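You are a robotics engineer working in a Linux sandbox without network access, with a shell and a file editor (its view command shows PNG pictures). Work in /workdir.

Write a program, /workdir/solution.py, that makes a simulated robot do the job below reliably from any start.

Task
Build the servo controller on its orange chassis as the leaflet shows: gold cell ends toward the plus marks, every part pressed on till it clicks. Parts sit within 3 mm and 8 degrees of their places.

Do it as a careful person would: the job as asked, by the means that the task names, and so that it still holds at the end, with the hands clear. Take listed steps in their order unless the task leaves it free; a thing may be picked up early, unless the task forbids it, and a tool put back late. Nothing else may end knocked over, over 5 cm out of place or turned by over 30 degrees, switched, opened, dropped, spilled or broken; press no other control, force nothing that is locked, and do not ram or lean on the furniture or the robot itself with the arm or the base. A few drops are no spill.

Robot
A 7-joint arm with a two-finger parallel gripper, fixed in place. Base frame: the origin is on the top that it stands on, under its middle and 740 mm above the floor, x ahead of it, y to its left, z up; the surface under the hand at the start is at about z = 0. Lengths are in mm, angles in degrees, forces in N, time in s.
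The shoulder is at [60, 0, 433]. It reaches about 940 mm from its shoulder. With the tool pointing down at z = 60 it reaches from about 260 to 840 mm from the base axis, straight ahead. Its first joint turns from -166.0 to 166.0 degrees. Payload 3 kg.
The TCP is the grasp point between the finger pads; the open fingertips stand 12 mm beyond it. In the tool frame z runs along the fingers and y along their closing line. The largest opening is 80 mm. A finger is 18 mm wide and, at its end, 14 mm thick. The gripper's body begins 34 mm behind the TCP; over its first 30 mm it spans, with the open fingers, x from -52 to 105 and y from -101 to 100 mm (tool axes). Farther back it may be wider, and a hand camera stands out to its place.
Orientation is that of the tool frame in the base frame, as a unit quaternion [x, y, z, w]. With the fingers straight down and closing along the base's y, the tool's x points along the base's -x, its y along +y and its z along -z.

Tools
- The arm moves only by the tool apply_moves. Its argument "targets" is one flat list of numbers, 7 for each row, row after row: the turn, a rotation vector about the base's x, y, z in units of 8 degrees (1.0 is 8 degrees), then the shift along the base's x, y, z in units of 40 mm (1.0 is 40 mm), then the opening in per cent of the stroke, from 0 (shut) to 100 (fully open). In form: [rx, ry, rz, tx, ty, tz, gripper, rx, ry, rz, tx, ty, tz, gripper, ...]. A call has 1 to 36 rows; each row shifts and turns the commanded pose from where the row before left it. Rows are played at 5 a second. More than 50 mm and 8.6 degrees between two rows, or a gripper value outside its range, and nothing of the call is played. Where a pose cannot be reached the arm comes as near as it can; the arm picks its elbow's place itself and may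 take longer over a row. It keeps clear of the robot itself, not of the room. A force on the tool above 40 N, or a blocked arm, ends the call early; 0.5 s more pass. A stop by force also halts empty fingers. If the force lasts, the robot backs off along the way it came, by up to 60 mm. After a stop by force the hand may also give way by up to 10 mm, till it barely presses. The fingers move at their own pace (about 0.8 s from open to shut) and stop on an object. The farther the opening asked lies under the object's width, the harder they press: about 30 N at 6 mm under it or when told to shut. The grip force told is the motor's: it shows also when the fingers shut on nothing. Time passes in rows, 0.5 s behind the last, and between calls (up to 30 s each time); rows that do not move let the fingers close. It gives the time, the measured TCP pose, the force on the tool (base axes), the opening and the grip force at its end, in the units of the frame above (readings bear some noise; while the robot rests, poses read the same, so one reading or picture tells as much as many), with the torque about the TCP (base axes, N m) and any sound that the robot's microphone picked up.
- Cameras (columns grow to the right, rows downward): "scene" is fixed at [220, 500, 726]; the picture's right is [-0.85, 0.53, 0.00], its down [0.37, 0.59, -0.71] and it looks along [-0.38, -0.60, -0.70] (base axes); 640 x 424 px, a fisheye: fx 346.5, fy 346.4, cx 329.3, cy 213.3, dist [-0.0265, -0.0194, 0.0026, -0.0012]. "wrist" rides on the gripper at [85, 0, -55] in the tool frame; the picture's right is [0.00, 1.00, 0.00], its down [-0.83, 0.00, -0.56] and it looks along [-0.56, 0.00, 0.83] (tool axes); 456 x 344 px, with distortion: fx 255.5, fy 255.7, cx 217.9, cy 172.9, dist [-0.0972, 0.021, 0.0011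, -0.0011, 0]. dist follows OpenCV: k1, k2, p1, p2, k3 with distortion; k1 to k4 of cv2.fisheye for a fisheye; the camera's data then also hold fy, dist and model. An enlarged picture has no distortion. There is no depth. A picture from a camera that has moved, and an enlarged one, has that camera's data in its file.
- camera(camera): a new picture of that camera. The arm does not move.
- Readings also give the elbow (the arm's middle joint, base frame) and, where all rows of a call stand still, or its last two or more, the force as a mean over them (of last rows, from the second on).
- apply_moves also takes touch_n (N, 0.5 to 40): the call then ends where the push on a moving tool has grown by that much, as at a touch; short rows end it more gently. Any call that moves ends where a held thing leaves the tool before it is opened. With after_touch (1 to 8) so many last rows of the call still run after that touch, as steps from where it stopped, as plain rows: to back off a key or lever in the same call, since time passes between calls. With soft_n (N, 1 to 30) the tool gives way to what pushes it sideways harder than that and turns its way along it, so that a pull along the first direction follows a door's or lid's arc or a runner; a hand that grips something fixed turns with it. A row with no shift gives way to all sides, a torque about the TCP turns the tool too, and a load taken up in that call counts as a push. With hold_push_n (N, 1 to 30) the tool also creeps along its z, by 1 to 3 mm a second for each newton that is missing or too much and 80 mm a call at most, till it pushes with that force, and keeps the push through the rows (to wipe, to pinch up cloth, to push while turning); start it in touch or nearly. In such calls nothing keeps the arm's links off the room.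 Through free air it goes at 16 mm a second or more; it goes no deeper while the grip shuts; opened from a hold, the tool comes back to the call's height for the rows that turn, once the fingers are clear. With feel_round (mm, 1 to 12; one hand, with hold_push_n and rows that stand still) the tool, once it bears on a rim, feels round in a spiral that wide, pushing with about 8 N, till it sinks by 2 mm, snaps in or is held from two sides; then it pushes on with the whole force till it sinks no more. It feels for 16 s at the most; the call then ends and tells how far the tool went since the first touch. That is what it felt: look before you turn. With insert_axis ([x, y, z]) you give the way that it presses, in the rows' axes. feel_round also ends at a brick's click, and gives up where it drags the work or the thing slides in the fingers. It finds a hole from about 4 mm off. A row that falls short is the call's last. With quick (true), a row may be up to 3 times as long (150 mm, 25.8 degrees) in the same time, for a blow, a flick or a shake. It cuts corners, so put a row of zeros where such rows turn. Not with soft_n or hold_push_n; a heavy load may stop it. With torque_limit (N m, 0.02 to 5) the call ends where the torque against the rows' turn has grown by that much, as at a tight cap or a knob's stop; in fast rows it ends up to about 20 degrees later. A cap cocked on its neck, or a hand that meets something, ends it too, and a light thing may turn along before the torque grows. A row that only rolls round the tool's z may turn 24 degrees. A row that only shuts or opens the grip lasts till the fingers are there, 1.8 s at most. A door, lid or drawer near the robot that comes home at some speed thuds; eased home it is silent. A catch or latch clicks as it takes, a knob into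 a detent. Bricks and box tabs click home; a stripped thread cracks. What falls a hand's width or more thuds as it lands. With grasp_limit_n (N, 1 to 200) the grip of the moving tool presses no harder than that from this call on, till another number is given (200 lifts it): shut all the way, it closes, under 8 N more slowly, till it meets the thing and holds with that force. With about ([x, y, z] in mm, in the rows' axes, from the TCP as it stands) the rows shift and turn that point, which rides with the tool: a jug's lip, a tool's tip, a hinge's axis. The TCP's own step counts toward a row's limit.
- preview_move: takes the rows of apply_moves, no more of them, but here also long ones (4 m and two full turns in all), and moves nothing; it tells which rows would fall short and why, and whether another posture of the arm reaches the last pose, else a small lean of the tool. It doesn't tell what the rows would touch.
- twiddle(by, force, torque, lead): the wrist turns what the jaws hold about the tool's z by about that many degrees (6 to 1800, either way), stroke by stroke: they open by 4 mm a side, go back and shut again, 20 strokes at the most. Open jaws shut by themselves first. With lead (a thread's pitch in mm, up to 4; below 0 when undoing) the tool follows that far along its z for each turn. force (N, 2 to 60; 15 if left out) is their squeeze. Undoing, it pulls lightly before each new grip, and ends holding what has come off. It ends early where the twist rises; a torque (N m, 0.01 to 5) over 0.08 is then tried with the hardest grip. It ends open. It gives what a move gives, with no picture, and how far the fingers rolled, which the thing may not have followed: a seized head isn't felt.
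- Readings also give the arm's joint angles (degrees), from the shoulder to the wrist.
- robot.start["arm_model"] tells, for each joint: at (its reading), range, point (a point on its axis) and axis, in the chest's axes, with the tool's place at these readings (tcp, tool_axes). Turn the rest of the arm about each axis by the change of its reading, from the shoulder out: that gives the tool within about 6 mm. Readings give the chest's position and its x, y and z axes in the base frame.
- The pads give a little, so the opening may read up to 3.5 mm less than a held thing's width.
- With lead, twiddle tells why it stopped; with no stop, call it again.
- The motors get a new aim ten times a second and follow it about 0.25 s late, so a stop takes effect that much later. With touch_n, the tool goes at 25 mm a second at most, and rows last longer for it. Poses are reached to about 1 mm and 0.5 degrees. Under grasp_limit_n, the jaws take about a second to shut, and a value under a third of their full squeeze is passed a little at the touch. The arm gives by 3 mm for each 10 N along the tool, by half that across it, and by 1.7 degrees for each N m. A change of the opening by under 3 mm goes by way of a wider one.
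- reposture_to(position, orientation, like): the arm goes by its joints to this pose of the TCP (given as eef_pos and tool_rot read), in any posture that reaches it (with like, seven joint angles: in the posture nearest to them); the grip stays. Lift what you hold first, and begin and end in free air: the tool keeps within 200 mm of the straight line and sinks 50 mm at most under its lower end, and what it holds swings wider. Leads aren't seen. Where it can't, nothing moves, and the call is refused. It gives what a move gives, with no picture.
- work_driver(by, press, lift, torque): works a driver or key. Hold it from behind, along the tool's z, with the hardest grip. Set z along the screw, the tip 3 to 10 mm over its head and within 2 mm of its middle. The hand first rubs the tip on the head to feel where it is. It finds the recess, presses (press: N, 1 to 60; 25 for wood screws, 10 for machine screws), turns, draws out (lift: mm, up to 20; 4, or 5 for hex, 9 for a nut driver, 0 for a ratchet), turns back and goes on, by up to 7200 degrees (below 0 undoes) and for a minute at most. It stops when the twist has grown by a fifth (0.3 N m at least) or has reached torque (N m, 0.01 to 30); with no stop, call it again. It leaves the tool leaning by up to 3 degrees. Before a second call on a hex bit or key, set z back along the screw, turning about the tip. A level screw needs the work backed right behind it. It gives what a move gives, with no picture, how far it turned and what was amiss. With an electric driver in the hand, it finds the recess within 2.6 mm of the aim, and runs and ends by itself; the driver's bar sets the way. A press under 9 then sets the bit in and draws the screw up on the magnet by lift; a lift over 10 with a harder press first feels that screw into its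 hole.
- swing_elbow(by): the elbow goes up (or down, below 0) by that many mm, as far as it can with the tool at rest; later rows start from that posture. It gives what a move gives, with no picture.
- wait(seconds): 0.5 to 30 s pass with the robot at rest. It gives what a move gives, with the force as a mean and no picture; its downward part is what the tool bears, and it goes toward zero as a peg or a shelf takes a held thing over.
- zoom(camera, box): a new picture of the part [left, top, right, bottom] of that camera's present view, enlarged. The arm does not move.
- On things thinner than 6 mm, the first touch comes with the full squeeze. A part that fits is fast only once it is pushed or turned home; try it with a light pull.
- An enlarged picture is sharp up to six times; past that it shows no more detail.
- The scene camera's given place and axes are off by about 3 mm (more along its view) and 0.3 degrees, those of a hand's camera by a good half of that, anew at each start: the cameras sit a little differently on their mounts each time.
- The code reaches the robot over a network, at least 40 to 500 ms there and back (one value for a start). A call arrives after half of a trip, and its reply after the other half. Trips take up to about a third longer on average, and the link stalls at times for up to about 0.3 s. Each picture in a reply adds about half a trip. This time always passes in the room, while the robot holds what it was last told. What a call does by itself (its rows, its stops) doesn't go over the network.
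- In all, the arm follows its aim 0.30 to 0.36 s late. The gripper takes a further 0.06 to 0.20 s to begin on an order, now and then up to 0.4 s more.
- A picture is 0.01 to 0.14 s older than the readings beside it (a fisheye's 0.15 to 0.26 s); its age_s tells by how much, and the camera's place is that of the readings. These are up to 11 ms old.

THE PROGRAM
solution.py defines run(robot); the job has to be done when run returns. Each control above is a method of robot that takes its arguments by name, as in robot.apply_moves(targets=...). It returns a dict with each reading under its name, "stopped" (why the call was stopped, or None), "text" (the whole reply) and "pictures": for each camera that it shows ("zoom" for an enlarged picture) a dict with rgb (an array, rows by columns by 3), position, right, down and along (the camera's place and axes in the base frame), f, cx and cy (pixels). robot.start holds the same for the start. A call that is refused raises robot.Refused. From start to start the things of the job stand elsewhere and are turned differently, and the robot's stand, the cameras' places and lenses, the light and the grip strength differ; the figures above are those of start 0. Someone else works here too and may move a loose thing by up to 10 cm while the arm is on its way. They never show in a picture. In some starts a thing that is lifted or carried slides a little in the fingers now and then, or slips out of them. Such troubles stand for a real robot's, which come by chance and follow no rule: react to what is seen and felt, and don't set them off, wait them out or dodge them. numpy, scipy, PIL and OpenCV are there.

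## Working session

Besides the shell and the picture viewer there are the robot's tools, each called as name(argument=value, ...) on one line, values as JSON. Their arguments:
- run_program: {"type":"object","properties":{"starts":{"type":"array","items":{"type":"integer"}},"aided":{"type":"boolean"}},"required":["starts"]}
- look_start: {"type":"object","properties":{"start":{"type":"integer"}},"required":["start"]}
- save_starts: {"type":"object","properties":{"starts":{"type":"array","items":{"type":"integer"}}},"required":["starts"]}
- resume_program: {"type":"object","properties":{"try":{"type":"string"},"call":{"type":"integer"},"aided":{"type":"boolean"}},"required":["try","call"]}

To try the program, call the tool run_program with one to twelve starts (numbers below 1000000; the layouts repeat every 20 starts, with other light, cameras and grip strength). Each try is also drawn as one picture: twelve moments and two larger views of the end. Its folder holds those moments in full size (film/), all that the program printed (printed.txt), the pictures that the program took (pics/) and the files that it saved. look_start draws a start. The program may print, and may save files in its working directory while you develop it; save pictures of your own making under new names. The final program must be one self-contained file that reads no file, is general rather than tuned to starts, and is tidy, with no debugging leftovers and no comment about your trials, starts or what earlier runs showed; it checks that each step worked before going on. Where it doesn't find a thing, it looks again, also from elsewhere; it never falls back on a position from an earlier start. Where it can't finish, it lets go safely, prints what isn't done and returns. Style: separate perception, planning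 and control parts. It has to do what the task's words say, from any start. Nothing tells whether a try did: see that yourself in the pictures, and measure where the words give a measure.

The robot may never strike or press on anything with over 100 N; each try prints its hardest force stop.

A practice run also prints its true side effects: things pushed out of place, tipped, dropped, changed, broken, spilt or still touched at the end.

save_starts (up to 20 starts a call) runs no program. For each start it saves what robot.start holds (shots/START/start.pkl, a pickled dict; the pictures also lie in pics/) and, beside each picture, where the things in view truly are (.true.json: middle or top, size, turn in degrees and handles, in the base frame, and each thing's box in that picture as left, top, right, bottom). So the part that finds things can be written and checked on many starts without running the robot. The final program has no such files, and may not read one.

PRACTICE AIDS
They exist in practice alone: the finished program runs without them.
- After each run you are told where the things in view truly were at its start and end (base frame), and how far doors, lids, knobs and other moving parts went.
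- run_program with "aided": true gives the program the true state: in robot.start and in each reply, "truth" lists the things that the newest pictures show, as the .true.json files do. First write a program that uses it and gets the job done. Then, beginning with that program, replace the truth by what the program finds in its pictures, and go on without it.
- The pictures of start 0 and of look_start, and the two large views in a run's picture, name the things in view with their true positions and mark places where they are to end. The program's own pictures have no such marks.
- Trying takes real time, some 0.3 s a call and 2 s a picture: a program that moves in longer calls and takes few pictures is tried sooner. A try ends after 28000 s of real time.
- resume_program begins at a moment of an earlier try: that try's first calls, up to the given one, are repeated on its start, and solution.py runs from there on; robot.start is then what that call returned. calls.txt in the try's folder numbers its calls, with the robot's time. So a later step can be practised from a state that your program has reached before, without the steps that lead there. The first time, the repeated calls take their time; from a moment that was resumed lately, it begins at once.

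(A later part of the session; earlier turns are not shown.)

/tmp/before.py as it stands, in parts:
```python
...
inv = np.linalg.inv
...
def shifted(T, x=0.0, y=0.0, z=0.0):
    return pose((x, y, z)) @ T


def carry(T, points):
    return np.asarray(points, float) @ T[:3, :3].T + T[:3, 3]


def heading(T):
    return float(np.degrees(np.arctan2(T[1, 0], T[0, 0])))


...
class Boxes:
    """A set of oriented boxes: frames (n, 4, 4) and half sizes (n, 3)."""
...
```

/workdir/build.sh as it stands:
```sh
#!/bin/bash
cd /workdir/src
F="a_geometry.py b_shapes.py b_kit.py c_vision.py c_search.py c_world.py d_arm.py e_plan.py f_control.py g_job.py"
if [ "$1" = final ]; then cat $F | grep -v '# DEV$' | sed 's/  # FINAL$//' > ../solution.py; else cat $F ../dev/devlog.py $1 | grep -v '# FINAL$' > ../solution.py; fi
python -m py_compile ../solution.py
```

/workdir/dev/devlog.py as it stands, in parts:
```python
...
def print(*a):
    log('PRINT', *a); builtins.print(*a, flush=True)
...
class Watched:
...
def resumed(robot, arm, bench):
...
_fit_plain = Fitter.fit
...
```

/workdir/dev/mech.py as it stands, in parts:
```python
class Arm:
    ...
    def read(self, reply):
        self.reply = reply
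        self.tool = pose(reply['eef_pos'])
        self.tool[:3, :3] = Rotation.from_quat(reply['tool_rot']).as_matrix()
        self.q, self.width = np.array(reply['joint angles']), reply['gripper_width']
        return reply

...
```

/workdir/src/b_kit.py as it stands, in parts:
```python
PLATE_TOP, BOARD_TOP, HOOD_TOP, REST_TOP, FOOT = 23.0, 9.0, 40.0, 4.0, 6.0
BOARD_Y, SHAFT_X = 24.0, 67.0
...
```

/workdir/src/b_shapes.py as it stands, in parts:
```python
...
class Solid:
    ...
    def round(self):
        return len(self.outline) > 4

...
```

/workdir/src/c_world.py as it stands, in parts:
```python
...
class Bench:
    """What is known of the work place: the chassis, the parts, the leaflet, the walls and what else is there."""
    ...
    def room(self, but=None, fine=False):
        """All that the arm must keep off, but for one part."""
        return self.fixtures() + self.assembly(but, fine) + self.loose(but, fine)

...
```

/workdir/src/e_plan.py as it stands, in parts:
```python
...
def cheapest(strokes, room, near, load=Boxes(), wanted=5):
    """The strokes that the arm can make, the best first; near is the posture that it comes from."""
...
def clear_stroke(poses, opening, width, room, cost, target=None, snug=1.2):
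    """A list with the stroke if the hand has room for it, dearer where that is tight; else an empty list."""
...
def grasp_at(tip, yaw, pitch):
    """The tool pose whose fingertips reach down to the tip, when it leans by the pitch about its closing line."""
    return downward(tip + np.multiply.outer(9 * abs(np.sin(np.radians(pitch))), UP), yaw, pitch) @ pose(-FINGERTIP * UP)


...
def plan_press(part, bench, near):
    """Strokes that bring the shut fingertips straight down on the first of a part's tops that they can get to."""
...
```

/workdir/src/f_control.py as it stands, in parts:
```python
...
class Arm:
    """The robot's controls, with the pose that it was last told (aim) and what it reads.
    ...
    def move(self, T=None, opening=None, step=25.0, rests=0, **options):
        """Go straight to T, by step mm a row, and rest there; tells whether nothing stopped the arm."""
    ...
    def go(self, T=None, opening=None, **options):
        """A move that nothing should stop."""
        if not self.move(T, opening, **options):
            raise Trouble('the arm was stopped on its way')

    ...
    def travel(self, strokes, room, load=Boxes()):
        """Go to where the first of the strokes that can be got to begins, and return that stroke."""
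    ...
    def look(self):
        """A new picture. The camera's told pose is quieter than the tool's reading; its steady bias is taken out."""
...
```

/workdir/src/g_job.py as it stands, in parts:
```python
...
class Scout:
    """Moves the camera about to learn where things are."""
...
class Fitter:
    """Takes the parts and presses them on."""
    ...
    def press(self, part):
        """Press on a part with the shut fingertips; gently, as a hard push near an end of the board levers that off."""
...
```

View /workdir/runs/045_start75/film.png

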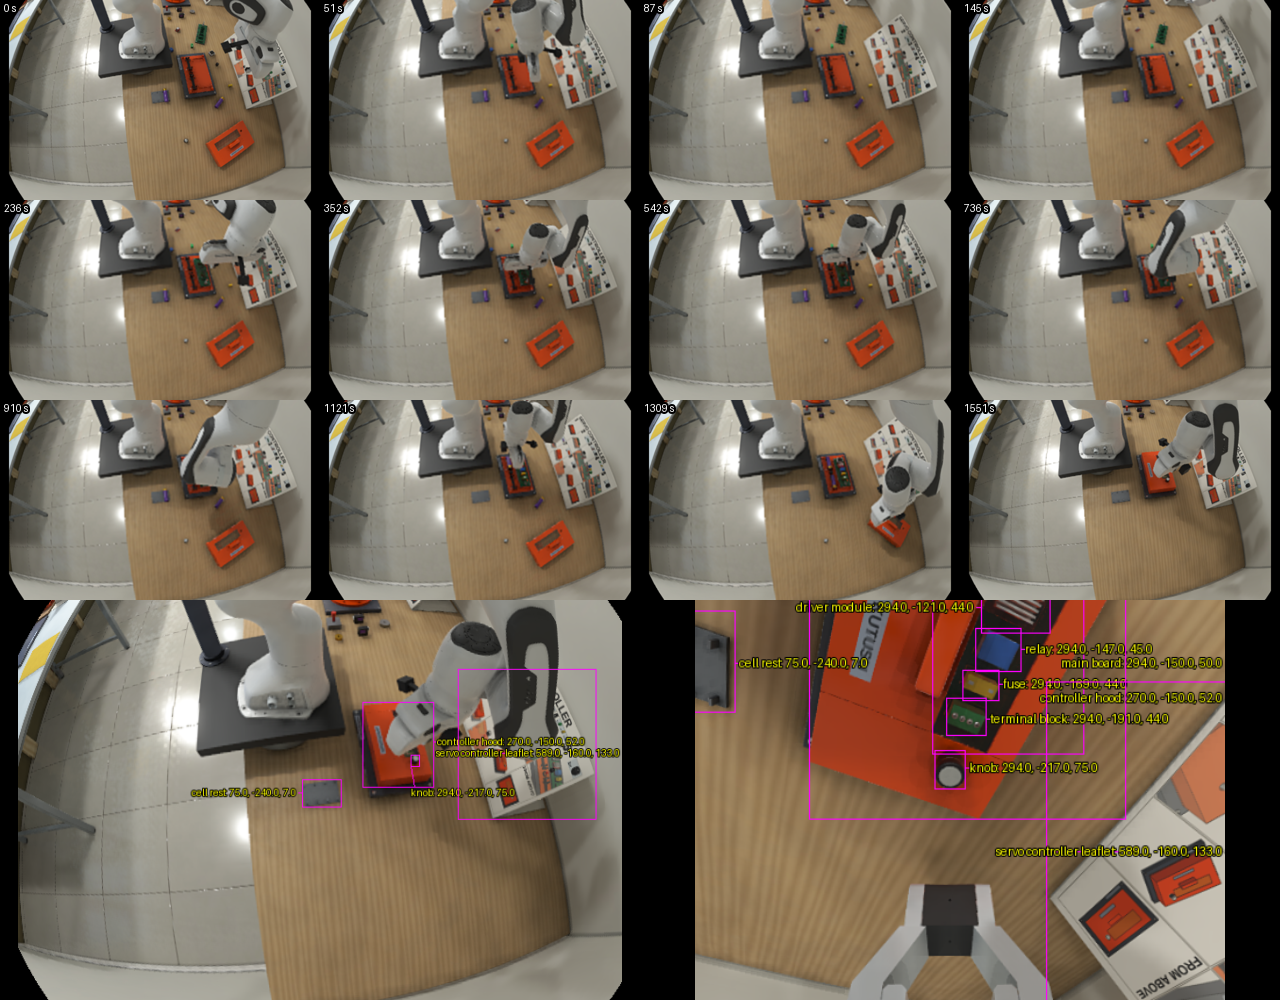

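```bash
cd /workdir; cat src/b_shapes.py src/c_world.py; tail -3 runs/045_start75/calls.txt
```

```text
# ======================================================================================
# What the kit looks like, and where the leaflet puts each part
# ======================================================================================

WOOD, ORANGE, RED, PURPLE, BLUE, GREEN, LIME, YELLOW, DARK, LIGHT, MUDDY = (1 << bit for bit in range(11))
GREY = DARK | LIGHT


@dataclass
class Solid:
    """A convex prism of one colour. The edges of a detail count only in the last passes of a fit."""
    outline: np.ndarray
    low: float
    high: float
    colour: int
    detail: bool = False
    frame: np.ndarray = field(default_factory=pose)

    @property
    def round(self):
        return len(self.outline) > 4

    def box(self):
        (x0, y0), (x1, y1) = self.outline.min(0), self.outline.max(0)
        return Boxes.spanning((x0, x1, y0, y1, self.low, self.high)).at(self.frame)


def block(x, y, length, width, low, high, colour, detail=False, frame=pose()):
    corners = np.array([(-1, -1), (1, -1), (1, 1), (-1, 1)]) * (length / 2, width / 2) + (x, y)
    return Solid(corners, low, high, colour, detail, frame)


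def rod(x, y, diameter, low, high, colour, detail=False, frame=pose()):
    angles = np.linspace(0, 2 * np.pi, 32, endpoint=False)
    return Solid(np.c_[np.cos(angles), np.sin(angles)] * diameter / 2 + (x, y), low, high, colour, detail, frame)


def socket(x, length, width, low, high, wall=2.0):
    return ([block(x + s * (length - wall) / 2, 0, wall, width, low, high, DARK, True) for s in (1, -1)]
            + [block(x, s * (width - wall) / 2, length - wall, wall, low, high, DARK, True) for s in (1, -1)])


class Shape:
    """Solids, sampled along their edges and over their faces, so that they can be matched to a picture.

    The colour gives the shape away; it looks the same after a turn by its period, or after any if that is 0.
    It can be held by its handle, which is a slice of its solids; the pads must then cover some of the core.
    """

    def __init__(self, colour, period, spacing, solids, handle=slice(None)):
        self.colour, self.period, self.solids = colour, period, solids
        self.boxes = sum((solid.box() for solid in solids), Boxes())
        self.palette = np.bitwise_or.reduce([solid.colour for solid in solids if solid.colour > 0]) & ~WOOD
        edges, faces, corners, planes, self.first_planes = [], [], [], [], []
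        for index, solid in enumerate(solids):
            sides = len(solid.outline)
            low, high = (carry(solid.frame, np.c_[solid.outline, [z] * sides]) for z in (solid.low, solid.high))
            up, following = solid.frame[:3, 2], np.roll(np.arange(sides), -1)
            normals = unit(np.cross(low[following] - low, up))
            self.first_planes.append(len(planes))
            planes.extend(np.c_[[*normals, up, -up], [*dot(normals, low), up @ high[0], -up @ low[0]]])
            thin = solid.high - solid.low < 0.3
            for i, j in enumerate(following):
                lines = [(high[i], high[j], normals[i], up, False)]
                if not thin:
                    lines += [(low[i], low[j], normals[i], -up, False),
                              (low[j], high[j], normals[i], normals[j], solid.round)]
                    if not solid.round or i % 4 == 0:
                        faces += [(*p, *normals[i], solid.colour) for p in
                                  self.over(low[i], low[j] - low[i], high[i] - low[i], 1.6 * spacing)]
                for a, b, first, second, smooth in lines:
                    count = max(int(norm(b - a) / spacing), 1)
                    if smooth or not solid.round or i % max(int(spacing / norm(b - a)), 1) == 0:
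                        edges += [(*(a + (b - a) * (k + 0.5) / count), *unit(b - a), *first, *second,
                                   smooth, solid.detail, index) for k in range(count)]
            for rim, normal in ((high, up), (low, -up)):
                a, b, d = rim[0], rim[sides // 4], rim[3 * sides // 4]
                faces += [(*p, *normal, solid.colour) for p in self.over(a, b - a, d - a, 1.6 * spacing)]
            corners.append(np.vstack([low, high]))
        self.edge_table, self.corners, self.planes = np.array(edges), np.vstack(corners), np.array(planes)
        self.face_table = CHANCE.permutation(faces)
        self.colour_share = np.mean(self.face_table[:, 6].astype(int) & colour > 0)
        self.middle = (self.corners.min(0) + self.corners.max(0)) / 2
        self.size = np.ptp(self.corners, axis=0)
        self.bounds = Boxes([pose(self.middle)], [self.size / 2])
        self.handle = np.vstack(corners[handle])
        self.beside_handle = Boxes(*(np.delete(array, handle, 0) for array in (self.boxes.frames, self.boxes.halves)))
        self.handle_middle, half = (self.handle.min(0) + self.handle.max(0)) / 2, np.ptp(self.handle, axis=0) / 2
        self.axis = solids[0].frame[:3, 2] if solids[0].round else None
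        self.core = Boxes([pose(self.handle_middle)], [(half - 2) * (1 if self.axis is None else abs(self.axis))])

    @staticmethod
    def over(corner, first, second, spacing):
        shares = [(np.arange(n) + 0.5) / n for n in (max(round(norm(side) / spacing), 1) for side in (first, second))]
        return [corner + a * first + b * second for a, b in itertools.product(*shares)]

    def unrolled(self, T):
        """T; for a round shape, rolled about its own axis till it is as upright as can be."""
        if self.axis is None or abs(T[2, :3] @ self.axis) > 0.98:
            return T
        rolled = T @ pose(self.middle) @ twist(np.outer(range(360), (0, 0, 0, *self.axis))) @ pose(-self.middle)
        return rolled[(rolled[:, 2, 0] + rolled[:, 2, 2]).argmax()]

    def lowered(self, T):
        """T, moved straight up or down till the shape's lowest point is on the bench."""
        return pose(np.multiply.outer(-(T[..., 2, :3] @ self.corners.T).min(-1) - T[..., 2, 3], UP)) @ T

    def levelled(self, T, most):
        """T, set upright about the shape's middle if it leans by less than most degrees."""
        return pose(carry(T, self.middle), heading(T)) @ pose(-self.middle) if tilt(T) < most else T

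    def unhidden(self, points, eye):
        """Whether no solid lies between each point and the eye."""
        slope = unit(eye - points) @ self.planes[:, :3].T
        at = (self.planes[:, 3] - 0.03 - points @ self.planes[:, :3].T) / np.where(abs(slope) < 1e-9, 1e-9, slope)
        enters = np.maximum.reduceat(np.where(slope < 0, at, 0), self.first_planes, axis=1)
        leaves = np.minimum.reduceat(np.where(slope >= 0, at, 1e4), self.first_planes, axis=1)
        return ~(leaves > np.maximum(enters, 0)).any(1)

    def edges(self, eye, details=True):
        """Rows (point, direction, ...) of the edge samples that an eye in the shape's frame can see."""
        table = self.edge_table
        first, second = (dot(eye - table[:, :3], table[:, k:k + 3]) > 0 for k in (6, 9))
        table = table[np.where(table[:, 12] > 0, first ^ second, first | second) & (details | (table[:, 13] == 0))]
        return table[self.unhidden(table[:, :3], eye)]

    def faces(self, eye):
        """Points on the faces that the eye can see, their colours, and how squarely each is seen."""
        table = self.face_table[dot(unit(eye - self.face_table[:, :3]), self.face_table[:, 3:6]) > 0.15]
        table = table[self.unhidden(table[:, :3], eye)]
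        return table[:, :3], table[:, 6].astype(int), dot(unit(eye - table[:, :3]), table[:, 3:6])


GRID_STEP = 6.0
GRID = np.stack(np.meshgrid(np.arange(-700, 1200, GRID_STEP), np.arange(-1000, 1000, GRID_STEP), 0.0), -1)[:, :, 0]
OWN_BODY = Boxes.spanning((-202, 147, -133, 217, 69, 100), (-112, 112, -112, 112, 0, 70),
                          (-30, 140, -100, 100, 100, 500))


def all_below(height):
    """The room over the bench up to this height, to keep the hand above things that are not known."""
    return Boxes.spanning((-900, 1200, -1200, 1200, 0, height))


class Bench:
    """What is known of the work place: the chassis, the parts, the leaflet, the walls and what else is there."""

    def __init__(self, hand_at, scene_camera):
        self.parts, self.chassis, self.views = kit(), None, []
        self.sure_room = disc((60, 0), 330) + disc(hand_at, 160)
        self.scene_camera = Boxes([pose(scene_camera)], [(60, 60, 60)])
        self.leaflet = self.cell_rest = self.walls = self.strangers = self.vacated = Boxes()
        self.wood = np.zeros(GRID.shape[:2], bool)

    def assembly(self, but=None, fine=False):
        """The chassis and the parts fitted to it."""
        if self.chassis is None:
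            return Boxes()
        fitted = [(p.shape.boxes if fine else p.shape.bounds).at(p.place)
                  for p in self.parts if p.fitted and p is not but]
        return sum(fitted, (CHASSIS.boxes if fine else CHASSIS.bounds).at(self.chassis))

    def loose(self, but=None, fine=False):
        return sum(((p.shape.boxes if fine else p.shape.bounds).at(p.place)
                    for p in self.parts if not p.fitted and p.place is not None and p is not but), Boxes())

    def fixtures(self):
        return self.walls + self.scene_camera + self.leaflet + self.cell_rest + self.strangers

    def room(self, but=None, fine=False):
        """All that the arm must keep off, but for one part."""
        return self.fixtures() + self.assembly(but, fine) + self.loose(but, fine)

    def screens(self, part, spot):
        """The well-known things that may hide a part at this spot."""
        things = self.assembly(part, True) + self.loose(part, True) + self.cell_rest + PEDESTAL
        return things.around(spot, part.shape.size.max() + 70)

    def mute_known(self, view, shape):
        """Mute the pixels of a view whose colours are the shape's, but which the known things would have anyway."""
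        things = [(CHASSIS, self.chassis)] + [(p.shape, p.place) for p in self.parts if p.place is not None]
        layers = [(solid.box().at(T), solid.colour) for known, T in things for solid in known.solids]
        layers += [(box, GREY) for box in self.cell_rest + OWN_BODY]
        layers.sort(key=lambda layer: -layer[0].lowest(pose(pitch=180))[0])
        floor = view.on_level(np.stack(np.meshgrid(range(0, view.width, 2), range(0, view.height, 2)), -1) + 0.5, 0)
        expected = np.full(floor.shape[:2], WOOD, np.uint16)
        for box, colour in layers + [(box, 0xFFFF) for box in self.leaflet + self.walls]:
            behind = box.hide(floor, view.camera[:3, 3]).reshape(expected.shape)
            expected[behind] = (colour | RED * (colour == ORANGE)) & 0xFFFF
        expected = cv2.resize(expected, (view.width, view.height), interpolation=cv2.INTER_NEAREST)
        shown = np.where(view.classes & LIME, LIME, view.classes)
        view.muted |= ((shown & expected) > 0) & ((shown & shape.palette) > 0)

    def lead(self, part, newness, spot, eye):
        """How likely a new patch, seen from the eye before a spot on the bench, is this part, and where it lies."""
        way = np.linspace(eye, spot, 200)
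        near = self.screens(part, spot).distance(way, 10) < 4
        spot = way[near.argmax()] if near.any() else spot
        doubt = norm(spot - SHOULDER) > 950 or (self.walls + self.leaflet).hide(spot, eye)[0]
        if part.last_seen is not None:
            doubt += 0.4 * self.strangers.hide(spot, eye)[0] + min(norm(spot[:2] - part.last_seen[:2, 3]) / 1000, 0.25)
        return newness - doubt, spot

    def in_seat(self, part):
        """Whether a part lies in its seat, or nearly."""
        seat = self.chassis @ part.seat
        error = inv(seat) @ nearest_alike(part.shape, part.place, seat)
        return (norm(error[:2, 3]) < 2.5 and abs(error[2, 3]) < 4 + part.drop / 2
                and norm(turn_between(pose(), error)) < 15)

    def settled(self, shape, T):
        """T, moved onto the bench or the cell rest if the shape's lowest point is that near it."""
        on_rest = self.cell_rest.distance(carry(T, shape.middle) * (1, 1, 0) + (0, 0, REST_TOP / 2)) == 0
        floor = self.chassis[2, 3] + on_rest * REST_TOP
        return shifted(shape.lowered(T), z=floor) if abs(floor - carry(T, shape.corners)[:, 2].min()) < 4.5 else T

    def note(self, part, T):
        """The part lies at T now; None if it isn't known where."""
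        if part.place is not None:
            self.vacated += part.shape.bounds.at(part.place)
            part.last_seen = part.place
        part.place = T

    def map_out(self):
        """Wall in the wood that was seen, and put boxes round the things on it that are not known."""
        known = OWN_BODY + self.leaflet + self.cell_rest + self.assembly() + self.loose() + self.vacated
        wood, strange = np.zeros((2, *GRID.shape[:2]), bool)
        for view in self.views:
            pixels = view.project(GRID)
            shown, wooden = view.shows(pixels), (view.lookup(view.classes, pixels) & WOOD) > 0
            wood |= shown & wooden
            strange[shown & ~wooden] |= ~known.hide(GRID[shown & ~wooden], view.camera[:3, 3], 7)
        _, patches = cv2.connectedComponents(cv2.morphologyEx(wood.astype(np.uint8), cv2.MORPH_OPEN, np.ones((3, 3))))
        in_reach = np.bincount(patches[norm(GRID - (60, 0, 0), axis=-1) < 560])
        self.wood = np.isin(patches, [label for label in np.nonzero(in_reach > 150)[0] if label > 0])
        rim = cv2.convexHull(np.array([*GRID[self.wood][:, :2], *self.sure_room], np.float32))
        rim = cv2.approxPolyDP(rim, 12, True)[:, 0].astype(float)
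        self.walls = Boxes()
        for a, b in zip(rim, np.roll(rim, -1, 0)):
            along = pose((*a, 0), np.degrees(np.arctan2(*(b - a)[::-1])))
            self.walls += Boxes.spanning((-100, norm(b - a) + 100, -400, 0, -100, 1500)).at(along)
        strange &= ~wood & (self.walls.distance(GRID, 30) > 15) & (norm(GRID - (60, 0, 0), axis=-1) < 900)
        self.strangers = self.boxes_round(cv2.morphologyEx(strange.astype(np.uint8), cv2.MORPH_OPEN, np.ones((2, 2))))

    def boxes_round(self, cells):
        """Boxes over these cells of the grid, as high as no wood was seen through them."""
        _, labels = cv2.connectedComponents(cells)
        points, boxes = GRID[cells > 0], Boxes()
        heights = np.full(len(points), 280.0)
        for z, view in itertools.product(range(15, 280, 15), self.views):
            pixels = view.project(points + (0, 0, z))
            through = view.shows(pixels) & ((view.lookup(view.classes, pixels) & WOOD) > 0)
            heights[through] = np.minimum(heights[through], z)
        _, groups = np.unique(np.c_[labels[cells > 0], points[:, :2] // 100], axis=0, return_inverse=True)
        for group in np.unique(groups):
            (x, y), (length, width), yaw = cv2.minAreaRect(points[groups == group, :2].astype(np.float32))
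            height = np.percentile(heights[groups == group], 90)
            boxes += Boxes([pose((x, y, height / 2), yaw)], [(length / 2 + 4, width / 2 + 4, height / 2)])
        return boxes

    def find_leaflet(self):
        """Look behind the chassis for the leaflet's front edge: wood before it and at both ends, and none behind."""
        along = np.linspace(-0.48, 0.48, 15) * LEAFLET_WIDTH
        wooden = [(x, -9) for x in along] + [(s * (LEAFLET_WIDTH / 2 + 12), y) for s in (1, -1) for y in (-9, 3, 9)]
        paper = [(x, y) for x in along for y in (9, 40)]
        probes, wanted = np.array(wooden + paper), np.arange(len(wooden + paper)) < len(wooden)
        spots = np.array(list(itertools.product(range(-200, 200, 5), range(110, 400, 3))))
        yaws, scores = np.arange(-25, 25.1, 1.5), []
        for yaw in yaws:
            points = (spots[:, None] + probes @ pose(yaw=yaw)[:2, :2].T) @ self.chassis[:2, :2].T + self.chassis[:2, 3]
            cells = np.rint((points - GRID[0, 0, :2]) / GRID_STEP).astype(int)
            cells = np.clip(cells, 0, np.array(self.wood.shape[::-1]) - 1)
            right = self.wood[cells[..., 1], cells[..., 0]] == wanted
            scores.append((right[:, wanted].mean(1) + right[:, ~wanted].mean(1)) / 2)
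        turn, spot = np.nonzero(np.array(scores) > max(np.max(scores) - 0.012, 0.8))
        if len(turn):
            self.leaflet = LEAFLET.at(self.chassis @ pose((*np.median(spots[spot], axis=0), 0), np.median(yaws[turn])))
959 1547.1 s apply_moves
960 1549.1 s apply_moves
961 1550.5 s apply_moves
```

```bash
cd /workdir/dev; cat > exp1.py <<'EOF'

RESUME = ('045_start75', 892)
def run(robot):
    robot = Watched(robot)
    arm = Arm(robot)
    bench = Bench(arm.tool[:2, 3], (0, 0, 0))
    arm, bench = resumed(robot, arm, bench)
    arm.opening = 0
    P = {p.name: p for p in bench.parts}
    knob = P['knob']; knob.place = bench.chassis @ knob.seat; knob.fitted = True
    P['hood'].fitted = False; hp = P['hood'].place; P['hood'].place = None
    s = plan_press(P['relay'], bench, arm.posture)
    P['hood'].fitted = True; P['hood'].place = hp
    print([(round(x.cost), round(heading(inv(bench.chassis) @ x.poses[-1]))) for x in s])
    s = [x for x in s if abs(np.sin(np.radians(2 * heading(inv(bench.chassis) @ x.poses[-1])))) < 0.1] or s
    st = arm.travel(s, bench.room())
    arm.go(shifted(st.poses[-1], z=24), touch_n=4)
    arm.move(shifted(st.poses[-1], z=4), step=1, rests=2, touch_n=2)
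    print('at', (arm.tool - st.poses[-1])[:3, 3], arm.force)
    for i in range(12):
        arm.move(shifted(arm.aim, z=-0.9), rests=2)
        print((arm.tool - st.poses[-1])[:3, 3], arm.force, arm.clicks, arm.pops)
        if arm.clicks or arm.force[2] > 12: break
    arm.go(st.poses[0])
    arm.look()
EOF
cd ..; ./build.sh ../dev/exp1.py
```

```text
(no output)
```

resume_program(try="045_start75", call=961, aided=true)

```text
start 75: the program ran to its end; ended at 1558 s after 6 calls; force stops 0; side effects: none; picture: runs/046_start75/film.png
truly, at the start (base frame, mm): main board middle [370.0, 118.0, 26.0], turned 67.0 degrees; display module middle [387.0, -33.0, 9.0], turned -68.0 degrees; driver module middle [232.0, 161.0, 11.0], turned -45.0 degrees; relay middle [168.0, 11.0, 11.0], turned 24.0 degrees; fuse middle [433.0, -234.0, 10.0], turned -85.0 degrees; terminal block middle [287.0, 26.0, 10.0], turned -12.0 degrees; buzzer middle [396.0, -107.0, 9.0], turned -52.0 degrees; lithium cell middle [351.0, -313.0, 9.0], turned 40.0 degrees; lithium cell middle [99.0, -240.0, 13.0], turned 90.0 degrees; controller hood middle [360.0, -516.0, 29.0], turned 20.0 degrees; knob middle [156.0, -462.0, 9.0], turned 7.0 degrees; servo controller leaflet middle [589.0, -160.0, 133.0], turned -90.0 degrees; cell rest middle [75.0, -240.0, 7.0], turned -90.0 degrees
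truly, at the end (base frame, mm): main board middle [295.0, -147.0, 52.0], turned -90.0 degrees; display module middle [295.0, -87.0, 47.0], turned -90.0 degrees; driver module middle [295.0, -118.0, 47.0], turned 90.0 degrees; relay middle [295.0, -144.0, 47.0], turned 90.0 degrees; fuse middle [295.0, -168.0, 45.0], turned -90.0 degrees; terminal block middle [295.0, -188.0, 45.0], turned -89.0 degrees; buzzer middle [238.0, -150.0, 32.0], turned -97.0 degrees; lithium cell middle [238.0, -202.0, 37.0], turned -90.0 degrees; lithium cell middle [238.0, -98.0, 37.0], turned -90.0 degrees; controller hood middle [425.0, -485.0, 29.0], turned 20.0 degrees; knob middle [294.0, -215.0, 74.0], turned -52.0 degrees; cell rest middle [75.0, -240.0, 7.0], turned -90.0 degrees; servo controller leaflet middle [589.0, -160.0, 133.0], turned -90.0 degrees; thumb nut middle [200.0, 265.0, 7.0], turned -90.0 degrees; joint servo middle [282.0, 280.0, 16.0], turned 96.0 degrees
truly, parts that move: lower arm link turns from -20 (shut) to 40 (open) degrees: 25 at the start, 25 to 25 on the way, 25 at the end; forearm link turns from -30 (shut) to 45 (open) degrees: 25 at the start, 25 to 25 on the way, 25 at the end; arm turret turns from -135 (shut) to 45 (open) degrees: -90 at the start, -90 to -90 on the way, -90 at the end
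[(13, -135), (14, 180), (18, -90)]
at [-0.3  0.1  4.5] [-0.4  0.5  2.1]
[-0.2  0.1  4.6] [-0.2  0.   0. ] 1 0
```

```bash
cd /workdir/runs; for f in 044_start8? 045_start9?; do echo $f $(grep -c "left the tool" $f/log.txt) $(grep -c "not where" $f/log.txt) $(grep -c "Trouble" $f/log.txt) $(tail -1 $f/calls.txt) $(grep "== knob" $f/log.txt); done
```

```text
044_start80 1 0 1 748 1157.0 s apply_moves [167] == knob cpu 69 call 699
044_start81 2 1 1 786 1072.8 s apply_moves [167] == knob cpu 76 call 738
044_start82 1 1 1 852 1239.8 s apply_moves [196] == knob cpu 84 call 768
044_start83 0 1 0 732 994.4 s apply_moves [144] == knob cpu 45 call 661
044_start84 0 0 0 686 939.8 s apply_moves [145] == knob cpu 48 call 640
044_start85 0 0 0 681 931.5 s apply_moves [147] == knob cpu 38 call 631
044_start86 0 0 0 747 1190.8 s apply_moves [127] == knob cpu 53 call 702
044_start87 2 1 2 825 1426.0 s apply_moves [189] == knob cpu 105 call 780
044_start88 4 0 20 2637 4494.9 s apply_moves
044_start89 0 1 0 715 1010.8 s apply_moves [155] == knob cpu 51 call 668
045_start90 0 1 0 773 1066.2 s apply_moves [157] == knob cpu 63 call 730
045_start91 0 0 2 877 1577.0 s apply_moves [134] == knob cpu 80 call 836
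045_start92 0 0 0 724 1028.9 s apply_moves [155] == knob cpu 50 call 679
045_start93 4 0 2 754 1192.5 s apply_moves [171] == knob cpu 54 call 707
```

```bash
cd /workdir/dev; cat > exp1.py <<'EOF'

RESUME = ('044_start84', 640)
def run(robot):
    robot = Watched(robot)
    arm = Arm(robot)
    bench = Bench(arm.tool[:2, 3], (0, 0, 0))
    arm, bench = resumed(robot, arm, bench)
    arm.opening = 0
    P = {p.name: p for p in bench.parts}
    knob = P['knob']; knob.place = bench.chassis @ knob.seat; knob.fitted = True
    def push(name, most, stop):
        P['hood'].fitted = False; hp = P['hood'].place; P['hood'].place = None
        s = plan_press(P[name], bench, arm.posture)
        P['hood'].fitted = True; P['hood'].place = hp
        s = [x for x in s if abs(np.sin(np.radians(2 * heading(inv(bench.chassis) @ x.poses[-1])))) < 0.1] or s
        st = arm.travel(s, bench.room())
        arm.clicks = arm.pops = 0
        arm.go(shifted(st.poses[-1], z=24), touch_n=4)
        arm.move(shifted(st.poses[-1], z=4), step=1, rests=2, touch_n=2)
        out = []
        for i in range(22):
            arm.move(shifted(arm.aim, z=-0.7), rests=2)
            out.append(f'{(arm.tool - st.poses[-1])[2, 3]:.1f}:{arm.force[2]:.1f}')
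            if stop() or arm.force[2] > most: break
        print(name, ' '.join(out), 'clicks', arm.clicks, 'pops', arm.pops)
        arm.go(st.poses[0])
        arm.look()
        print([(t['name'][:5], t['centre'][2]) for t in robot.truth if t['name'] in ('main board', 'knob', 'relay', 'display module', 'terminal block')])
    push('display module', 20, lambda: arm.pops)
    push('knob', 14, lambda: arm.clicks)
    if arm.clicks:
        push('display module', 20, lambda: arm.pops)
    push('relay', 12, lambda: arm.clicks)
    push('knob', 20, lambda: arm.pops)
    push('relay', 12, lambda: arm.clicks)
EOF
cd ..; ./build.sh ../dev/exp1.py
```

```text
(no output)
```

resume_program(try="044_start84", call=686, aided=true)

```text
start 84: the program ran to its end; ended at 1052 s after 74 calls; force stops 0; side effects: none; picture: runs/047_start84/film.png
truly, at the start (base frame, mm): main board middle [399.0, 218.0, 26.0], turned 83.0 degrees; display module middle [267.0, 389.0, 9.0], turned 118.0 degrees; driver module middle [279.0, 262.0, 11.0], turned 41.0 degrees; relay middle [407.0, 107.0, 11.0], turned 21.0 degrees; fuse middle [249.0, 217.0, 10.0], turned 117.0 degrees; terminal block middle [408.0, -14.0, 10.0], turned -34.0 degrees; buzzer middle [140.0, 270.0, 9.0], turned 61.0 degrees; lithium cell middle [195.0, -284.0, 9.0], turned 91.0 degrees; lithium cell middle [452.0, -180.0, 9.0], turned -122.0 degrees; controller hood middle [344.0, -194.0, 29.0], turned -92.0 degrees; servo controller leaflet middle [597.0, 45.0, 133.0], turned -90.0 degrees; cell rest middle [195.0, -130.0, 7.0], turned -90.0 degrees
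truly, at the end (base frame, mm): main board middle [294.0, 50.0, 49.0], turned -90.0 degrees; display module middle [294.0, 110.0, 42.0], turned 90.0 degrees; driver module middle [294.0, 79.0, 43.0], turned 90.0 degrees; relay middle [294.0, 53.0, 44.0], turned 90.0 degrees; fuse middle [293.0, 35.0, 45.0], turned 89.0 degrees; terminal block middle [294.0, 9.0, 43.0], turned -90.0 degrees; controller hood middle [270.0, 50.0, 52.0], turned -90.0 degrees; knob middle [294.0, -17.0, 74.0], turned 108.0 degrees; cell rest middle [195.0, -130.0, 7.0], turned -90.0 degrees; servo controller leaflet middle [597.0, 45.0, 133.0], turned -90.0 degrees; thumb nut middle [200.0, 465.0, 7.0], turned -90.0 degrees; joint servo middle [282.0, 480.0, 16.0], turned 96.0 degrees
truly, parts that move: arm turret turns from -135 (shut) to 45 (open) degrees: -90 at the start, -90 to -90 on the way, -90 at the end
display module 13.5:2.6 13.5:3.2 13.5:6.6 13.5:9.4 13.5:9.7 13.5:13.2 13.4:15.4 13.4:15.7 13.4:19.1 13.4:22.1 clicks 0 pops 0
[('main ', 49.0), ('displ', 42.0), ('relay', 44.0), ('termi', 43.0)]
knob 3.0:-0.3 1.7:-0.0 1.7:-0.1 1.0:0.1 1.0:-0.4 0.1:1.6 0.1:3.4 0.1:7.2 0.1:6.9 -0.1:10.1 -0.1:13.8 -0.1:13.4 -0.2:17.1 clicks 0 pops 1
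[('main ', 49.0), ('displ', 42.0), ('relay', 44.0), ('termi', 43.0), ('knob', 74.0)]
relay 9.2:2.8 9.2:3.3 9.2:6.3 9.2:6.2 9.2:9.3 9.2:12.5 clicks 0 pops 0
[('main ', 49.0), ('displ', 42.0), ('relay', 44.0), ('termi', 43.0), ('knob', 74.0)]
knob 3.7:-0.2 2.6:-0.0 1.6:0.2 1.6:0.3 0.6:-0.1 0.6:-0.1 0.2:2.5 0.2:3.6 0.1:6.9 0.1:10.4 0.1:13.0 0.1:13.7 0.0:16.7 0.0:20.1 clicks 0 pops 0
[('main ', 49.0), ('displ', 42.0), ('relay', 44.0), ('termi', 43.0), ('knob', 74.0)]
relay 9.3:3.5 9.3:3.2 9.3:6.7 9.3:9.6 9.3:9.3 9.3:12.4 clicks 0 pops 0
[('main ', 49.0), ('displ', 42.0), ('relay', 44.0), ('termi', 43.0), ('knob', 74.0)]
```

```bash
cd /workdir/dev; grep "==" ../runs/044_start84/log.txt | head -3; cat > exp1.py <<'EOF'

RESUME = ('044_start84', CALL)
_note = Arm.note
def note2(self, reply):
    self.torque = np.array(reply.get('ft_torque', (0, 0, 0)), float)
    return _note(self, reply)
Arm.note = note2
def run(robot):
    robot = Watched(robot)
    arm = Arm(robot)
    bench = Bench(arm.tool[:2, 3], (0, 0, 0))
    arm, bench = resumed(robot, arm, bench)
    P = {p.name: p for p in bench.parts}
    board = P['main board']
    R = bench.chassis[:3, :3]
    scout = Scout(arm, bench); fitter = Fitter(arm, bench, scout)
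    def zs():
        arm.look()
        return [(t['centre'][2], t.get('tilt')) for t in robot.truth if t['name'] == 'main board']
    def side(direction):
        """push the shaft's top sideways"""
        d = R @ np.array(direction, float)
        yaw = heading(bench.chassis) + np.degrees(np.arctan2(direction[1], direction[0]))
        tip = carry(board.place, (SHAFT_X, 0, 46)) - d * (3 + 9 + 3)
        strokes = []
        for y in (yaw, yaw + 180):
            T = grasp_at(tip, y, 0)
            strokes += clear_stroke([shifted(T, z=z) for z in (60, 30, 0)], 0, 0, Boxes(), 0)
        arm.go(opening=0)
        st = arm.travel(cheapest(strokes, bench.room(), arm.posture), bench.room())
        arm.go(st.poses[-1], touch_n=4)
        arm.clicks = arm.pops = 0
        out = []
        for i in range(25):
            arm.move(shifted(arm.aim, *d * 0.4), rests=2)
            out.append(f'{arm.force @ d:.1f}')
            if arm.pops or arm.force @ d < -20: break
        print('side', direction, ' '.join(out), 'pops', arm.pops)
        arm.go(st.poses[-1]); arm.go(st.poses[0])
        print(zs())
    def shaft(most):
        board.tops = [(SHAFT_X, 0, 51)]
        st = arm.travel(plan_press(board, bench, arm.posture), bench.room())
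        arm.clicks = arm.pops = 0
        arm.go(shifted(st.poses[-1], z=14), touch_n=4)
        arm.move(shifted(st.poses[-1], z=4), step=1, rests=2, touch_n=2)
        out = []
        for i in range(22):
            arm.move(shifted(arm.aim, z=-0.7), rests=2)
            out.append(f'{(arm.tool - st.poses[-1])[2, 3]:.1f}:{arm.force[2]:.1f}')
            if arm.clicks or arm.pops or arm.force[2] > most: break
        print('shaft', ' '.join(out), 'clicks', arm.clicks, 'pops', arm.pops)
        arm.go(st.poses[0])
        print(zs())
    def middle():
        board.tops = [(8, 23, BOARD_TOP)]
        arm.clicks = arm.pops = 0
        fitter.press(board)
        print('middle', arm.clicks, zs())
    middle()
    for d in ((0, 1, 0), (0, -1, 0), (1, 0, 0), (-1, 0, 0)):
        side(d)
        if arm.pops:
            shaft(12)
            if not arm.clicks: middle()
    shaft(25)
    if arm.pops:
        shaft(12)
        if not arm.clicks: middle()
EOF
C=$(grep "== display" ../runs/044_start84/log.txt | awk '{print $NF}'); sed -i "s/CALL/$C/" exp1.py; echo $C; cd ..; ./build.sh ../dev/exp1.py
```

```text
[68] == main board  cpu 13 call 98
[83] == display module  cpu 28 call 163
[89] == driver module  cpu 29 call 216
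163
```

resume_program(try="044_start84", call=163, aided=true)

```text
start 84: the program ran to its end; ended at 403 s after 153 calls; force stops 0; side effects: none; picture: runs/048_start84/film.png
truly, at the start (base frame, mm): main board middle [399.0, 218.0, 26.0], turned 83.0 degrees; display module middle [267.0, 389.0, 9.0], turned 118.0 degrees; driver module middle [279.0, 262.0, 11.0], turned 41.0 degrees; relay middle [407.0, 107.0, 11.0], turned 21.0 degrees; fuse middle [249.0, 217.0, 10.0], turned 117.0 degrees; terminal block middle [408.0, -14.0, 10.0], turned -34.0 degrees; buzzer middle [140.0, 270.0, 9.0], turned 61.0 degrees; lithium cell middle [195.0, -284.0, 9.0], turned 91.0 degrees; lithium cell middle [452.0, -180.0, 9.0], turned -122.0 degrees; controller hood middle [344.0, -194.0, 29.0], turned -92.0 degrees; servo controller leaflet middle [597.0, 45.0, 133.0], turned -90.0 degrees; cell rest middle [195.0, -130.0, 7.0], turned -90.0 degrees
truly, at the end (base frame, mm): main board middle [294.0, 50.0, 49.0], turned -90.0 degrees; display module middle [267.0, 389.0, 9.0], turned 118.0 degrees; driver module middle [279.0, 262.0, 11.0], turned 41.0 degrees; relay middle [407.0, 107.0, 11.0], turned 21.0 degrees; fuse middle [249.0, 217.0, 10.0], turned 117.0 degrees; terminal block middle [408.0, -14.0, 10.0], turned -34.0 degrees; buzzer middle [140.0, 270.0, 9.0], turned 61.0 degrees; lithium cell middle [452.0, -180.0, 9.0], turned -122.0 degrees; controller hood middle [344.0, -194.0, 29.0], turned -92.0 degrees; cell rest middle [195.0, -130.0, 7.0], turned -90.0 degrees; servo controller leaflet middle [597.0, 45.0, 133.0], turned -90.0 degrees
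truly, parts that move: arm turret turns from -135 (shut) to 45 (open) degrees: -90 at the start, -90 to -90 on the way, -90 at the end
middle 0 [(49.0, 0)]
side (0, 1, 0) -0.0 0.0 0.2 -0.2 0.0 0.3 -0.4 -1.0 -1.4 -1.2 pops 1
[(50.0, 0)]
shaft 3.9:-0.3 2.8:-0.1 2.8:-0.0 2.1:0.6 1.5:1.8 1.1:2.6 clicks 1 pops 0
[(49.0, 0)]
side (0, -1, 0) 0.1 -0.1 0.0 -0.3 -0.1 -0.0 -0.2 0.1 -0.9 -0.8 -2.3 -1.3 pops 1
[(50.0, 0)]
shaft 2.5:-0.3 2.5:0.1 1.8:0.8 1.1:1.6 1.0:2.8 clicks 1 pops 0
[(49.0, 0)]
side (1, 0, 0) -0.2 -0.1 -0.3 -0.1 -0.2 0.1 0.0 -0.1 -0.9 -3.4 -4.1 -5.0 -5.0 -1.5 pops 1
[(50.0, 0)]
shaft 2.5:0.5 2.6:0.4 1.6:1.1 1.1:2.1 1.0:3.4 1.0:6.7 1.0:6.7 0.8:9.5 clicks 1 pops 0
[(49.0, 0)]
side (-1, 0, 0) 0.4 0.1 0.0 -0.0 -0.1 0.2 -0.4 -0.2 -0.4 -2.3 -2.9 -5.1 -4.6 -4.6 -7.6 pops 1
[(49.0, 0)]
shaft 2.9:-0.1 2.1:-0.2 1.0:-0.0 1.0:0.1 1.0:3.6 clicks 1 pops 0
[(49.0, 0)]
shaft 2.7:0.0 2.7:0.0 1.9:-0.1 0.9:0.6 0.9:0.8 0.9:3.2 0.8:6.8 0.8:9.4 0.8:9.6 0.7:13.2 0.7:16.1 0.7:16.5 0.7:19.7 0.6:22.6 0.6:23.0 0.6:26.3 clicks 0 pops 0
[(49.0, 0)]
```

```bash
cd /workdir/dev; python - <<'EOF'
s = open('exp1.py').read()
a = s.index("    middle()\n    for d in")
s = s[:a] + '''    middle()
    _fit_plain(fitter, P['hood']); _fit_plain(fitter, P['knob'])
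    print(zs())
    for d in ((0, 1, 0), (0, -1, 0), (1, 0, 0), (-1, 0, 0), (0, 1, 0), (0, -1, 0), (0.7, 0.7, 0), (-0.7, -0.7, 0)):
        side(d)
        if arm.pops:
            shaft(16)
            if not arm.clicks: shaft(25)
    shaft(16); shaft(16)
'''
s = s.replace("(SHAFT_X, 0, 46)) - d * (3 + 9 + 3)", "(SHAFT_X, 0, 48)) - d * (9 + 9 + 2.5)").replace("[(SHAFT_X, 0, 51)]", "[(SHAFT_X, 0, 59.2)]")
s = s.replace("if t['name'] == 'main board'", "if t['name'] in ('main board', 'knob', 'controller hood')").replace("(t['centre'][2], t.get('tilt'))", "t['centre'][2]")
open('exp1.py', 'w').write(s)
EOF
cd ..; ./build.sh ../dev/exp1.py
```

```text
(no output)
```

resume_program(try="044_start84", call=163, aided=true)

```text
start 84: the program ran to its end; ended at 830 s after 463 calls; force stops 0; side effects: none; picture: runs/049_start84/film.png
truly, at the start (base frame, mm): main board middle [399.0, 218.0, 26.0], turned 83.0 degrees; display module middle [267.0, 389.0, 9.0], turned 118.0 degrees; driver module middle [279.0, 262.0, 11.0], turned 41.0 degrees; relay middle [407.0, 107.0, 11.0], turned 21.0 degrees; fuse middle [249.0, 217.0, 10.0], turned 117.0 degrees; terminal block middle [408.0, -14.0, 10.0], turned -34.0 degrees; buzzer middle [140.0, 270.0, 9.0], turned 61.0 degrees; lithium cell middle [195.0, -284.0, 9.0], turned 91.0 degrees; lithium cell middle [452.0, -180.0, 9.0], turned -122.0 degrees; controller hood middle [344.0, -194.0, 29.0], turned -92.0 degrees; servo controller leaflet middle [597.0, 45.0, 133.0], turned -90.0 degrees; cell rest middle [195.0, -130.0, 7.0], turned -90.0 degrees
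truly, at the end (base frame, mm): main board middle [294.0, 50.0, 49.0], turned -90.0 degrees; display module middle [267.0, 389.0, 9.0], turned 118.0 degrees; driver module middle [279.0, 262.0, 11.0], turned 41.0 degrees; relay middle [407.0, 107.0, 11.0], turned 21.0 degrees; fuse middle [249.0, 217.0, 10.0], turned 117.0 degrees; terminal block middle [408.0, -14.0, 10.0], turned -34.0 degrees; buzzer middle [140.0, 270.0, 9.0], turned 61.0 degrees; lithium cell middle [195.0, -284.0, 9.0], turned 91.0 degrees; lithium cell middle [452.0, -180.0, 9.0], turned -122.0 degrees; controller hood middle [269.0, 50.0, 52.0], turned -90.0 degrees; knob middle [294.0, -17.0, 74.0], turned 65.0 degrees; cell rest middle [195.0, -130.0, 7.0], turned -90.0 degrees; servo controller leaflet middle [597.0, 45.0, 133.0], turned -90.0 degrees
middle 0 [49.0, 29.0, 9.0]
[49.0, 52.0, 74.0]
side (0, 1, 0) 0.0 0.2 -0.2 0.1 -0.2 -0.0 0.1 0.0 -1.7 -2.4 -1.4 pops 1
[50.0, 52.0, 75.0]
shaft 3.2:-0.1 3.2:0.2 2.1:-0.2 1.2:0.1 0.4:1.1 0.3:0.9 -0.1:2.5 -0.1:3.5 0.0:6.8 -0.1:9.7 -0.1:12.9 -0.2:13.2 -0.3:16.9 clicks 0 pops 0
[49.0, 52.0, 74.0]
shaft 3.1:-0.3 3.1:0.3 2.0:-0.1 1.0:-0.3 1.0:0.2 0.2:0.0 0.0:2.5 0.0:2.5 -0.1:6.8 -0.1:6.6 -0.1:10.3 -0.1:13.4 -0.1:12.9 -0.2:16.6 -0.2:19.9 -0.2:22.8 -0.2:23.1 -0.3:26.4 clicks 0 pops 0
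[49.0, 52.0, 74.0]
side (0, -1, 0) 0.2 -0.0 0.0 0.1 -0.2 -0.3 0.2 -0.2 -0.0 -1.0 -1.0 -1.3 -1.1 -1.7 -1.5 -3.7 -3.8 -5.1 -5.2 -5.7 -5.3 -8.2 -8.0 -7.8 pops 1
[50.0, 52.0, 75.0]
shaft 2.7:0.2 2.7:-0.1 1.8:-0.1 1.0:0.4 1.0:-0.0 0.2:1.4 0.0:2.7 0.0:3.6 -0.1:6.0 -0.2:10.1 -0.2:9.8 -0.5:13.4 -0.5:12.9 -0.5:16.2 clicks 0 pops 0
[49.0, 52.0, 74.0]
shaft 3.6:0.0 2.6:-0.2 1.6:-0.1 1.7:0.1 0.3:-0.3 0.3:-0.1 0.0:0.9 0.0:3.7 -0.1:6.8 -0.1:6.6 -0.1:10.1 -0.2:13.4 -0.2:13.6 -0.2:16.9 -0.2:19.7 -0.2:20.3 -0.3:23.5 -0.3:26.5 clicks 0 pops 0
[49.0, 52.0, 74.0]
side (1, 0, 0) 0.1 -0.1 -0.1 0.0 -0.2 0.1 0.3 -1.4 -1.5 -1.3 -1.0 -1.1 -1.0 -1.6 -1.6 -1.3 -3.8 -5.0 -5.1 -4.7 -6.8 -8.0 -7.7 -8.0 -9.5 pops 0
[50.0, 52.0, 75.0]
side (-1, 0, 0) -0.1 0.2 -0.0 -0.5 -0.0 0.2 -0.0 -0.1 -1.6 -2.3 -3.5 -4.5 -4.0 -6.5 -6.0 -9.8 -10.3 -10.7 -11.2 -11.2 -13.6 -13.7 -15.1 -15.7 -15.5 pops 0
[50.0, 52.0, 75.0]
side (0, 1, 0) -0.4 0.0 0.1 0.0 -0.0 -0.0 -0.3 -0.3 -1.2 -1.1 -1.3 -1.6 -1.4 -1.7 -1.5 -1.7 -1.7 -4.4 -4.9 -4.7 -5.9 -6.1 -8.4 -8.5 -9.7 pops 0
[50.0, 52.0, 75.0]
side (0, -1, 0) 0.0 -0.4 -0.2 -0.0 0.2 0.2 0.1 -0.1 -0.3 -0.8 -0.9 -1.6 -1.3 -1.5 -1.6 -2.3 -2.4 -2.4 -4.0 -3.7 -4.2 -5.9 -5.7 -7.8 -7.8 pops 0
[50.0, 52.0, 75.0]
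side (0.7, 0.7, 0) 0.3 0.0 -0.0 -0.1 -0.2 0.1 -0.3 -0.7 -0.8 -1.1 -1.2 -0.7 -2.1 -1.6 -1.9 -1.6 -2.5 -2.1 -2.9 -2.6 -5.5 -5.2 -6.1 -8.2 -8.4 pops 0
[50.0, 52.0, 75.0]
side (-0.7, -0.7, 0) 0.3 0.0 -0.2 0.2 -0.2 -0.1 -0.8 -1.0 -1.8 -2.0 -2.6 -2.6 -2.5 -3.1 -2.9 -2.9 -3.3 -5.3 -5.4 -5.6 -7.6 -8.2 -8.5 -10.5 -10.3 pops 0
[50.0, 52.0, 75.0]
shaft 3.4:0.3 3.5:0.3 2.4:0.0 1.3:0.1 1.3:-0.0 0.7:1.6 -0.1:2.8 -0.2:3.2 -0.2:6.7 -0.3:10.5 -0.3:10.2 -0.5:13.5 -0.5:16.4 clicks 0 pops 0
[49.0, 52.0, 74.0]
shaft 3.5:-0.1 2.5:0.3 2.5:0.0 1.4:-0.2 0.3:-0.1 -0.2:1.1 -0.2:3.1 -0.2:3.6 -0.3:6.7 -0.3:9.9 -0.3:10.3 -0.4:13.7 -0.4:16.8 clicks 0 pops 0
[49.0, 52.0, 74.0]
```

```bash
cd /workdir/dev; python - <<'EOF'
s = open('exp1.py').read()
a = s.index("    middle()\n    _fit_plain")
s = s[:a] + '''    middle()
    _fit_plain(fitter, P['hood'])
    print(zs())
    for d in ((0, 1, 0), (0, -1, 0), (1, 0, 0), (-1, 0, 0), (0, 1, 0), (0, -1, 0)):
        side(d)
        if arm.pops:
            shaft(16)
            if not arm.clicks: shaft(25)
'''
s = s.replace("(SHAFT_X, 0, 48)) - d * (9 + 9 + 2.5)", "(SHAFT_X, 0, 46)) - d * (3 + 9 + 2.5)").replace("[(SHAFT_X, 0, 59.2)]", "[(SHAFT_X, 0, 51)]")
open('exp1.py', 'w').write(s)
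EOF
cd ..; ./build.sh ../dev/exp1.py
```

```text
(no output)
```

resume_program(try="044_start84", call=163, aided=true)

```text
start 84: the program ran to its end; ended at 524 s after 239 calls; force stops 0; side effects: none; picture: runs/050_start84/film.png
truly, at the start (base frame, mm): main board middle [399.0, 218.0, 26.0], turned 83.0 degrees; display module middle [267.0, 389.0, 9.0], turned 118.0 degrees; driver module middle [279.0, 262.0, 11.0], turned 41.0 degrees; relay middle [407.0, 107.0, 11.0], turned 21.0 degrees; fuse middle [249.0, 217.0, 10.0], turned 117.0 degrees; terminal block middle [408.0, -14.0, 10.0], turned -34.0 degrees; buzzer middle [140.0, 270.0, 9.0], turned 61.0 degrees; lithium cell middle [195.0, -284.0, 9.0], turned 91.0 degrees; lithium cell middle [452.0, -180.0, 9.0], turned -122.0 degrees; controller hood middle [344.0, -194.0, 29.0], turned -92.0 degrees; servo controller leaflet middle [597.0, 45.0, 133.0], turned -90.0 degrees; cell rest middle [195.0, -130.0, 7.0], turned -90.0 degrees
truly, at the end (base frame, mm): main board middle [294.0, 50.0, 49.0], turned -90.0 degrees; display module middle [267.0, 389.0, 9.0], turned 118.0 degrees; driver module middle [279.0, 262.0, 11.0], turned 41.0 degrees; relay middle [407.0, 107.0, 11.0], turned 21.0 degrees; fuse middle [249.0, 217.0, 10.0], turned 117.0 degrees; terminal block middle [408.0, -14.0, 10.0], turned -34.0 degrees; buzzer middle [140.0, 270.0, 9.0], turned 61.0 degrees; lithium cell middle [195.0, -284.0, 9.0], turned 91.0 degrees; lithium cell middle [452.0, -180.0, 9.0], turned -122.0 degrees; controller hood middle [270.0, 50.0, 52.0], turned -90.0 degrees; knob middle [153.0, -248.0, 9.0], turned 151.0 degrees; cell rest middle [195.0,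 -130.0, 7.0], turned -90.0 degrees; servo controller leaflet middle [597.0, 45.0, 133.0], turned -90.0 degrees
middle 0 [49.0, 29.0, 9.0]
[49.0, 52.0]
side (0, 1, 0) -0.0 -0.3 0.1 -0.6 0.0 -0.5 -2.3 -2.4 -1.4 pops 1
[50.0, 52.0, 9.0]
shaft 3.8:-0.1 2.9:0.3 1.8:0.5 1.5:1.5 1.1:2.5 clicks 1 pops 0
[49.0, 52.0, 9.0]
side (0, -1, 0) 0.0 0.2 -0.1 -0.0 -0.1 0.1 -0.2 0.2 -1.4 -2.1 -1.5 pops 1
[50.0, 52.0, 9.0]
shaft 3.5:0.3 2.1:0.3 1.7:1.0 1.7:0.6 1.2:1.7 1.2:3.7 0.9:6.4 clicks 1 pops 0
[49.0, 52.0, 9.0]
side (1, 0, 0) 0.0 0.2 0.1 -0.2 -0.1 -1.3 -0.2 -0.2 -4.2 -4.4 -4.4 -4.8 -8.9 -9.0 -9.1 -9.2 -13.5 -13.6 -13.9 -16.5 -16.7 -18.6 -21.3 pops 0
[49.0, 52.0]
side (-1, 0, 0) 0.2 -0.1 -0.3 0.2 -0.4 0.2 -0.2 -0.1 -2.8 -2.5 -4.5 -3.8 pops 1
[50.0, 52.0]
shaft 3.3:0.3 3.3:0.1 2.3:-0.2 1.3:1.0 1.0:2.5 0.9:3.5 0.9:7.0 0.9:7.1 0.8:9.6 clicks 1 pops 0
[49.0, 52.0]
side (0, 1, 0) -0.2 -0.3 0.1 -0.2 -0.3 -2.4 -2.8 -2.4 -2.7 -1.6 pops 1
[50.0, 52.0, 9.0]
shaft 2.9:0.1 2.0:0.6 2.0:0.3 1.2:1.4 1.0:2.5 0.9:3.5 0.9:6.5 0.7:9.8 clicks 1 pops 0
[49.0, 52.0, 9.0]
side (0, -1, 0) 0.2 -0.2 0.1 0.1 0.0 -0.1 -0.4 -0.4 -0.3 -2.6 -1.5 pops 1
[50.0, 52.0, 9.0]
shaft 3.1:0.1 2.2:0.3 2.2:-0.0 1.4:1.0 1.1:2.3 1.0:4.0 1.0:6.9 0.9:9.7 clicks 1 pops 0
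[49.0, 52.0, 9.0]
```

```bash
cd /workdir/runs; grep -E "call [0-9]+ .*(snap.*pop|pop.*snap|snap.*snap)" 0*/log.txt | cut -c1-150 | head -50; echo; grep -c "" /dev/null; grep -E "call [0-9]+ .*snap" 04[2-5]*/log.txt | wc -l
```

```text
035_start47/log.txt:[140]     call 691 snap, pop None [-0.2 -0.   1. ]
035_start49/log.txt:[88]     call 400 snap, pop None [0.5 0.7 3.2]
037_start48/log.txt:[144]     call 750 snap, snap None [0.4 0.5 1.2]
042_start69/log.txt:[76]     call 193 snap, pop None [0.1 0.6 3.7]
043_start73/log.txt:[185]     call 770 snap, pop None [0.3 0.3 2.3]

0
342
```

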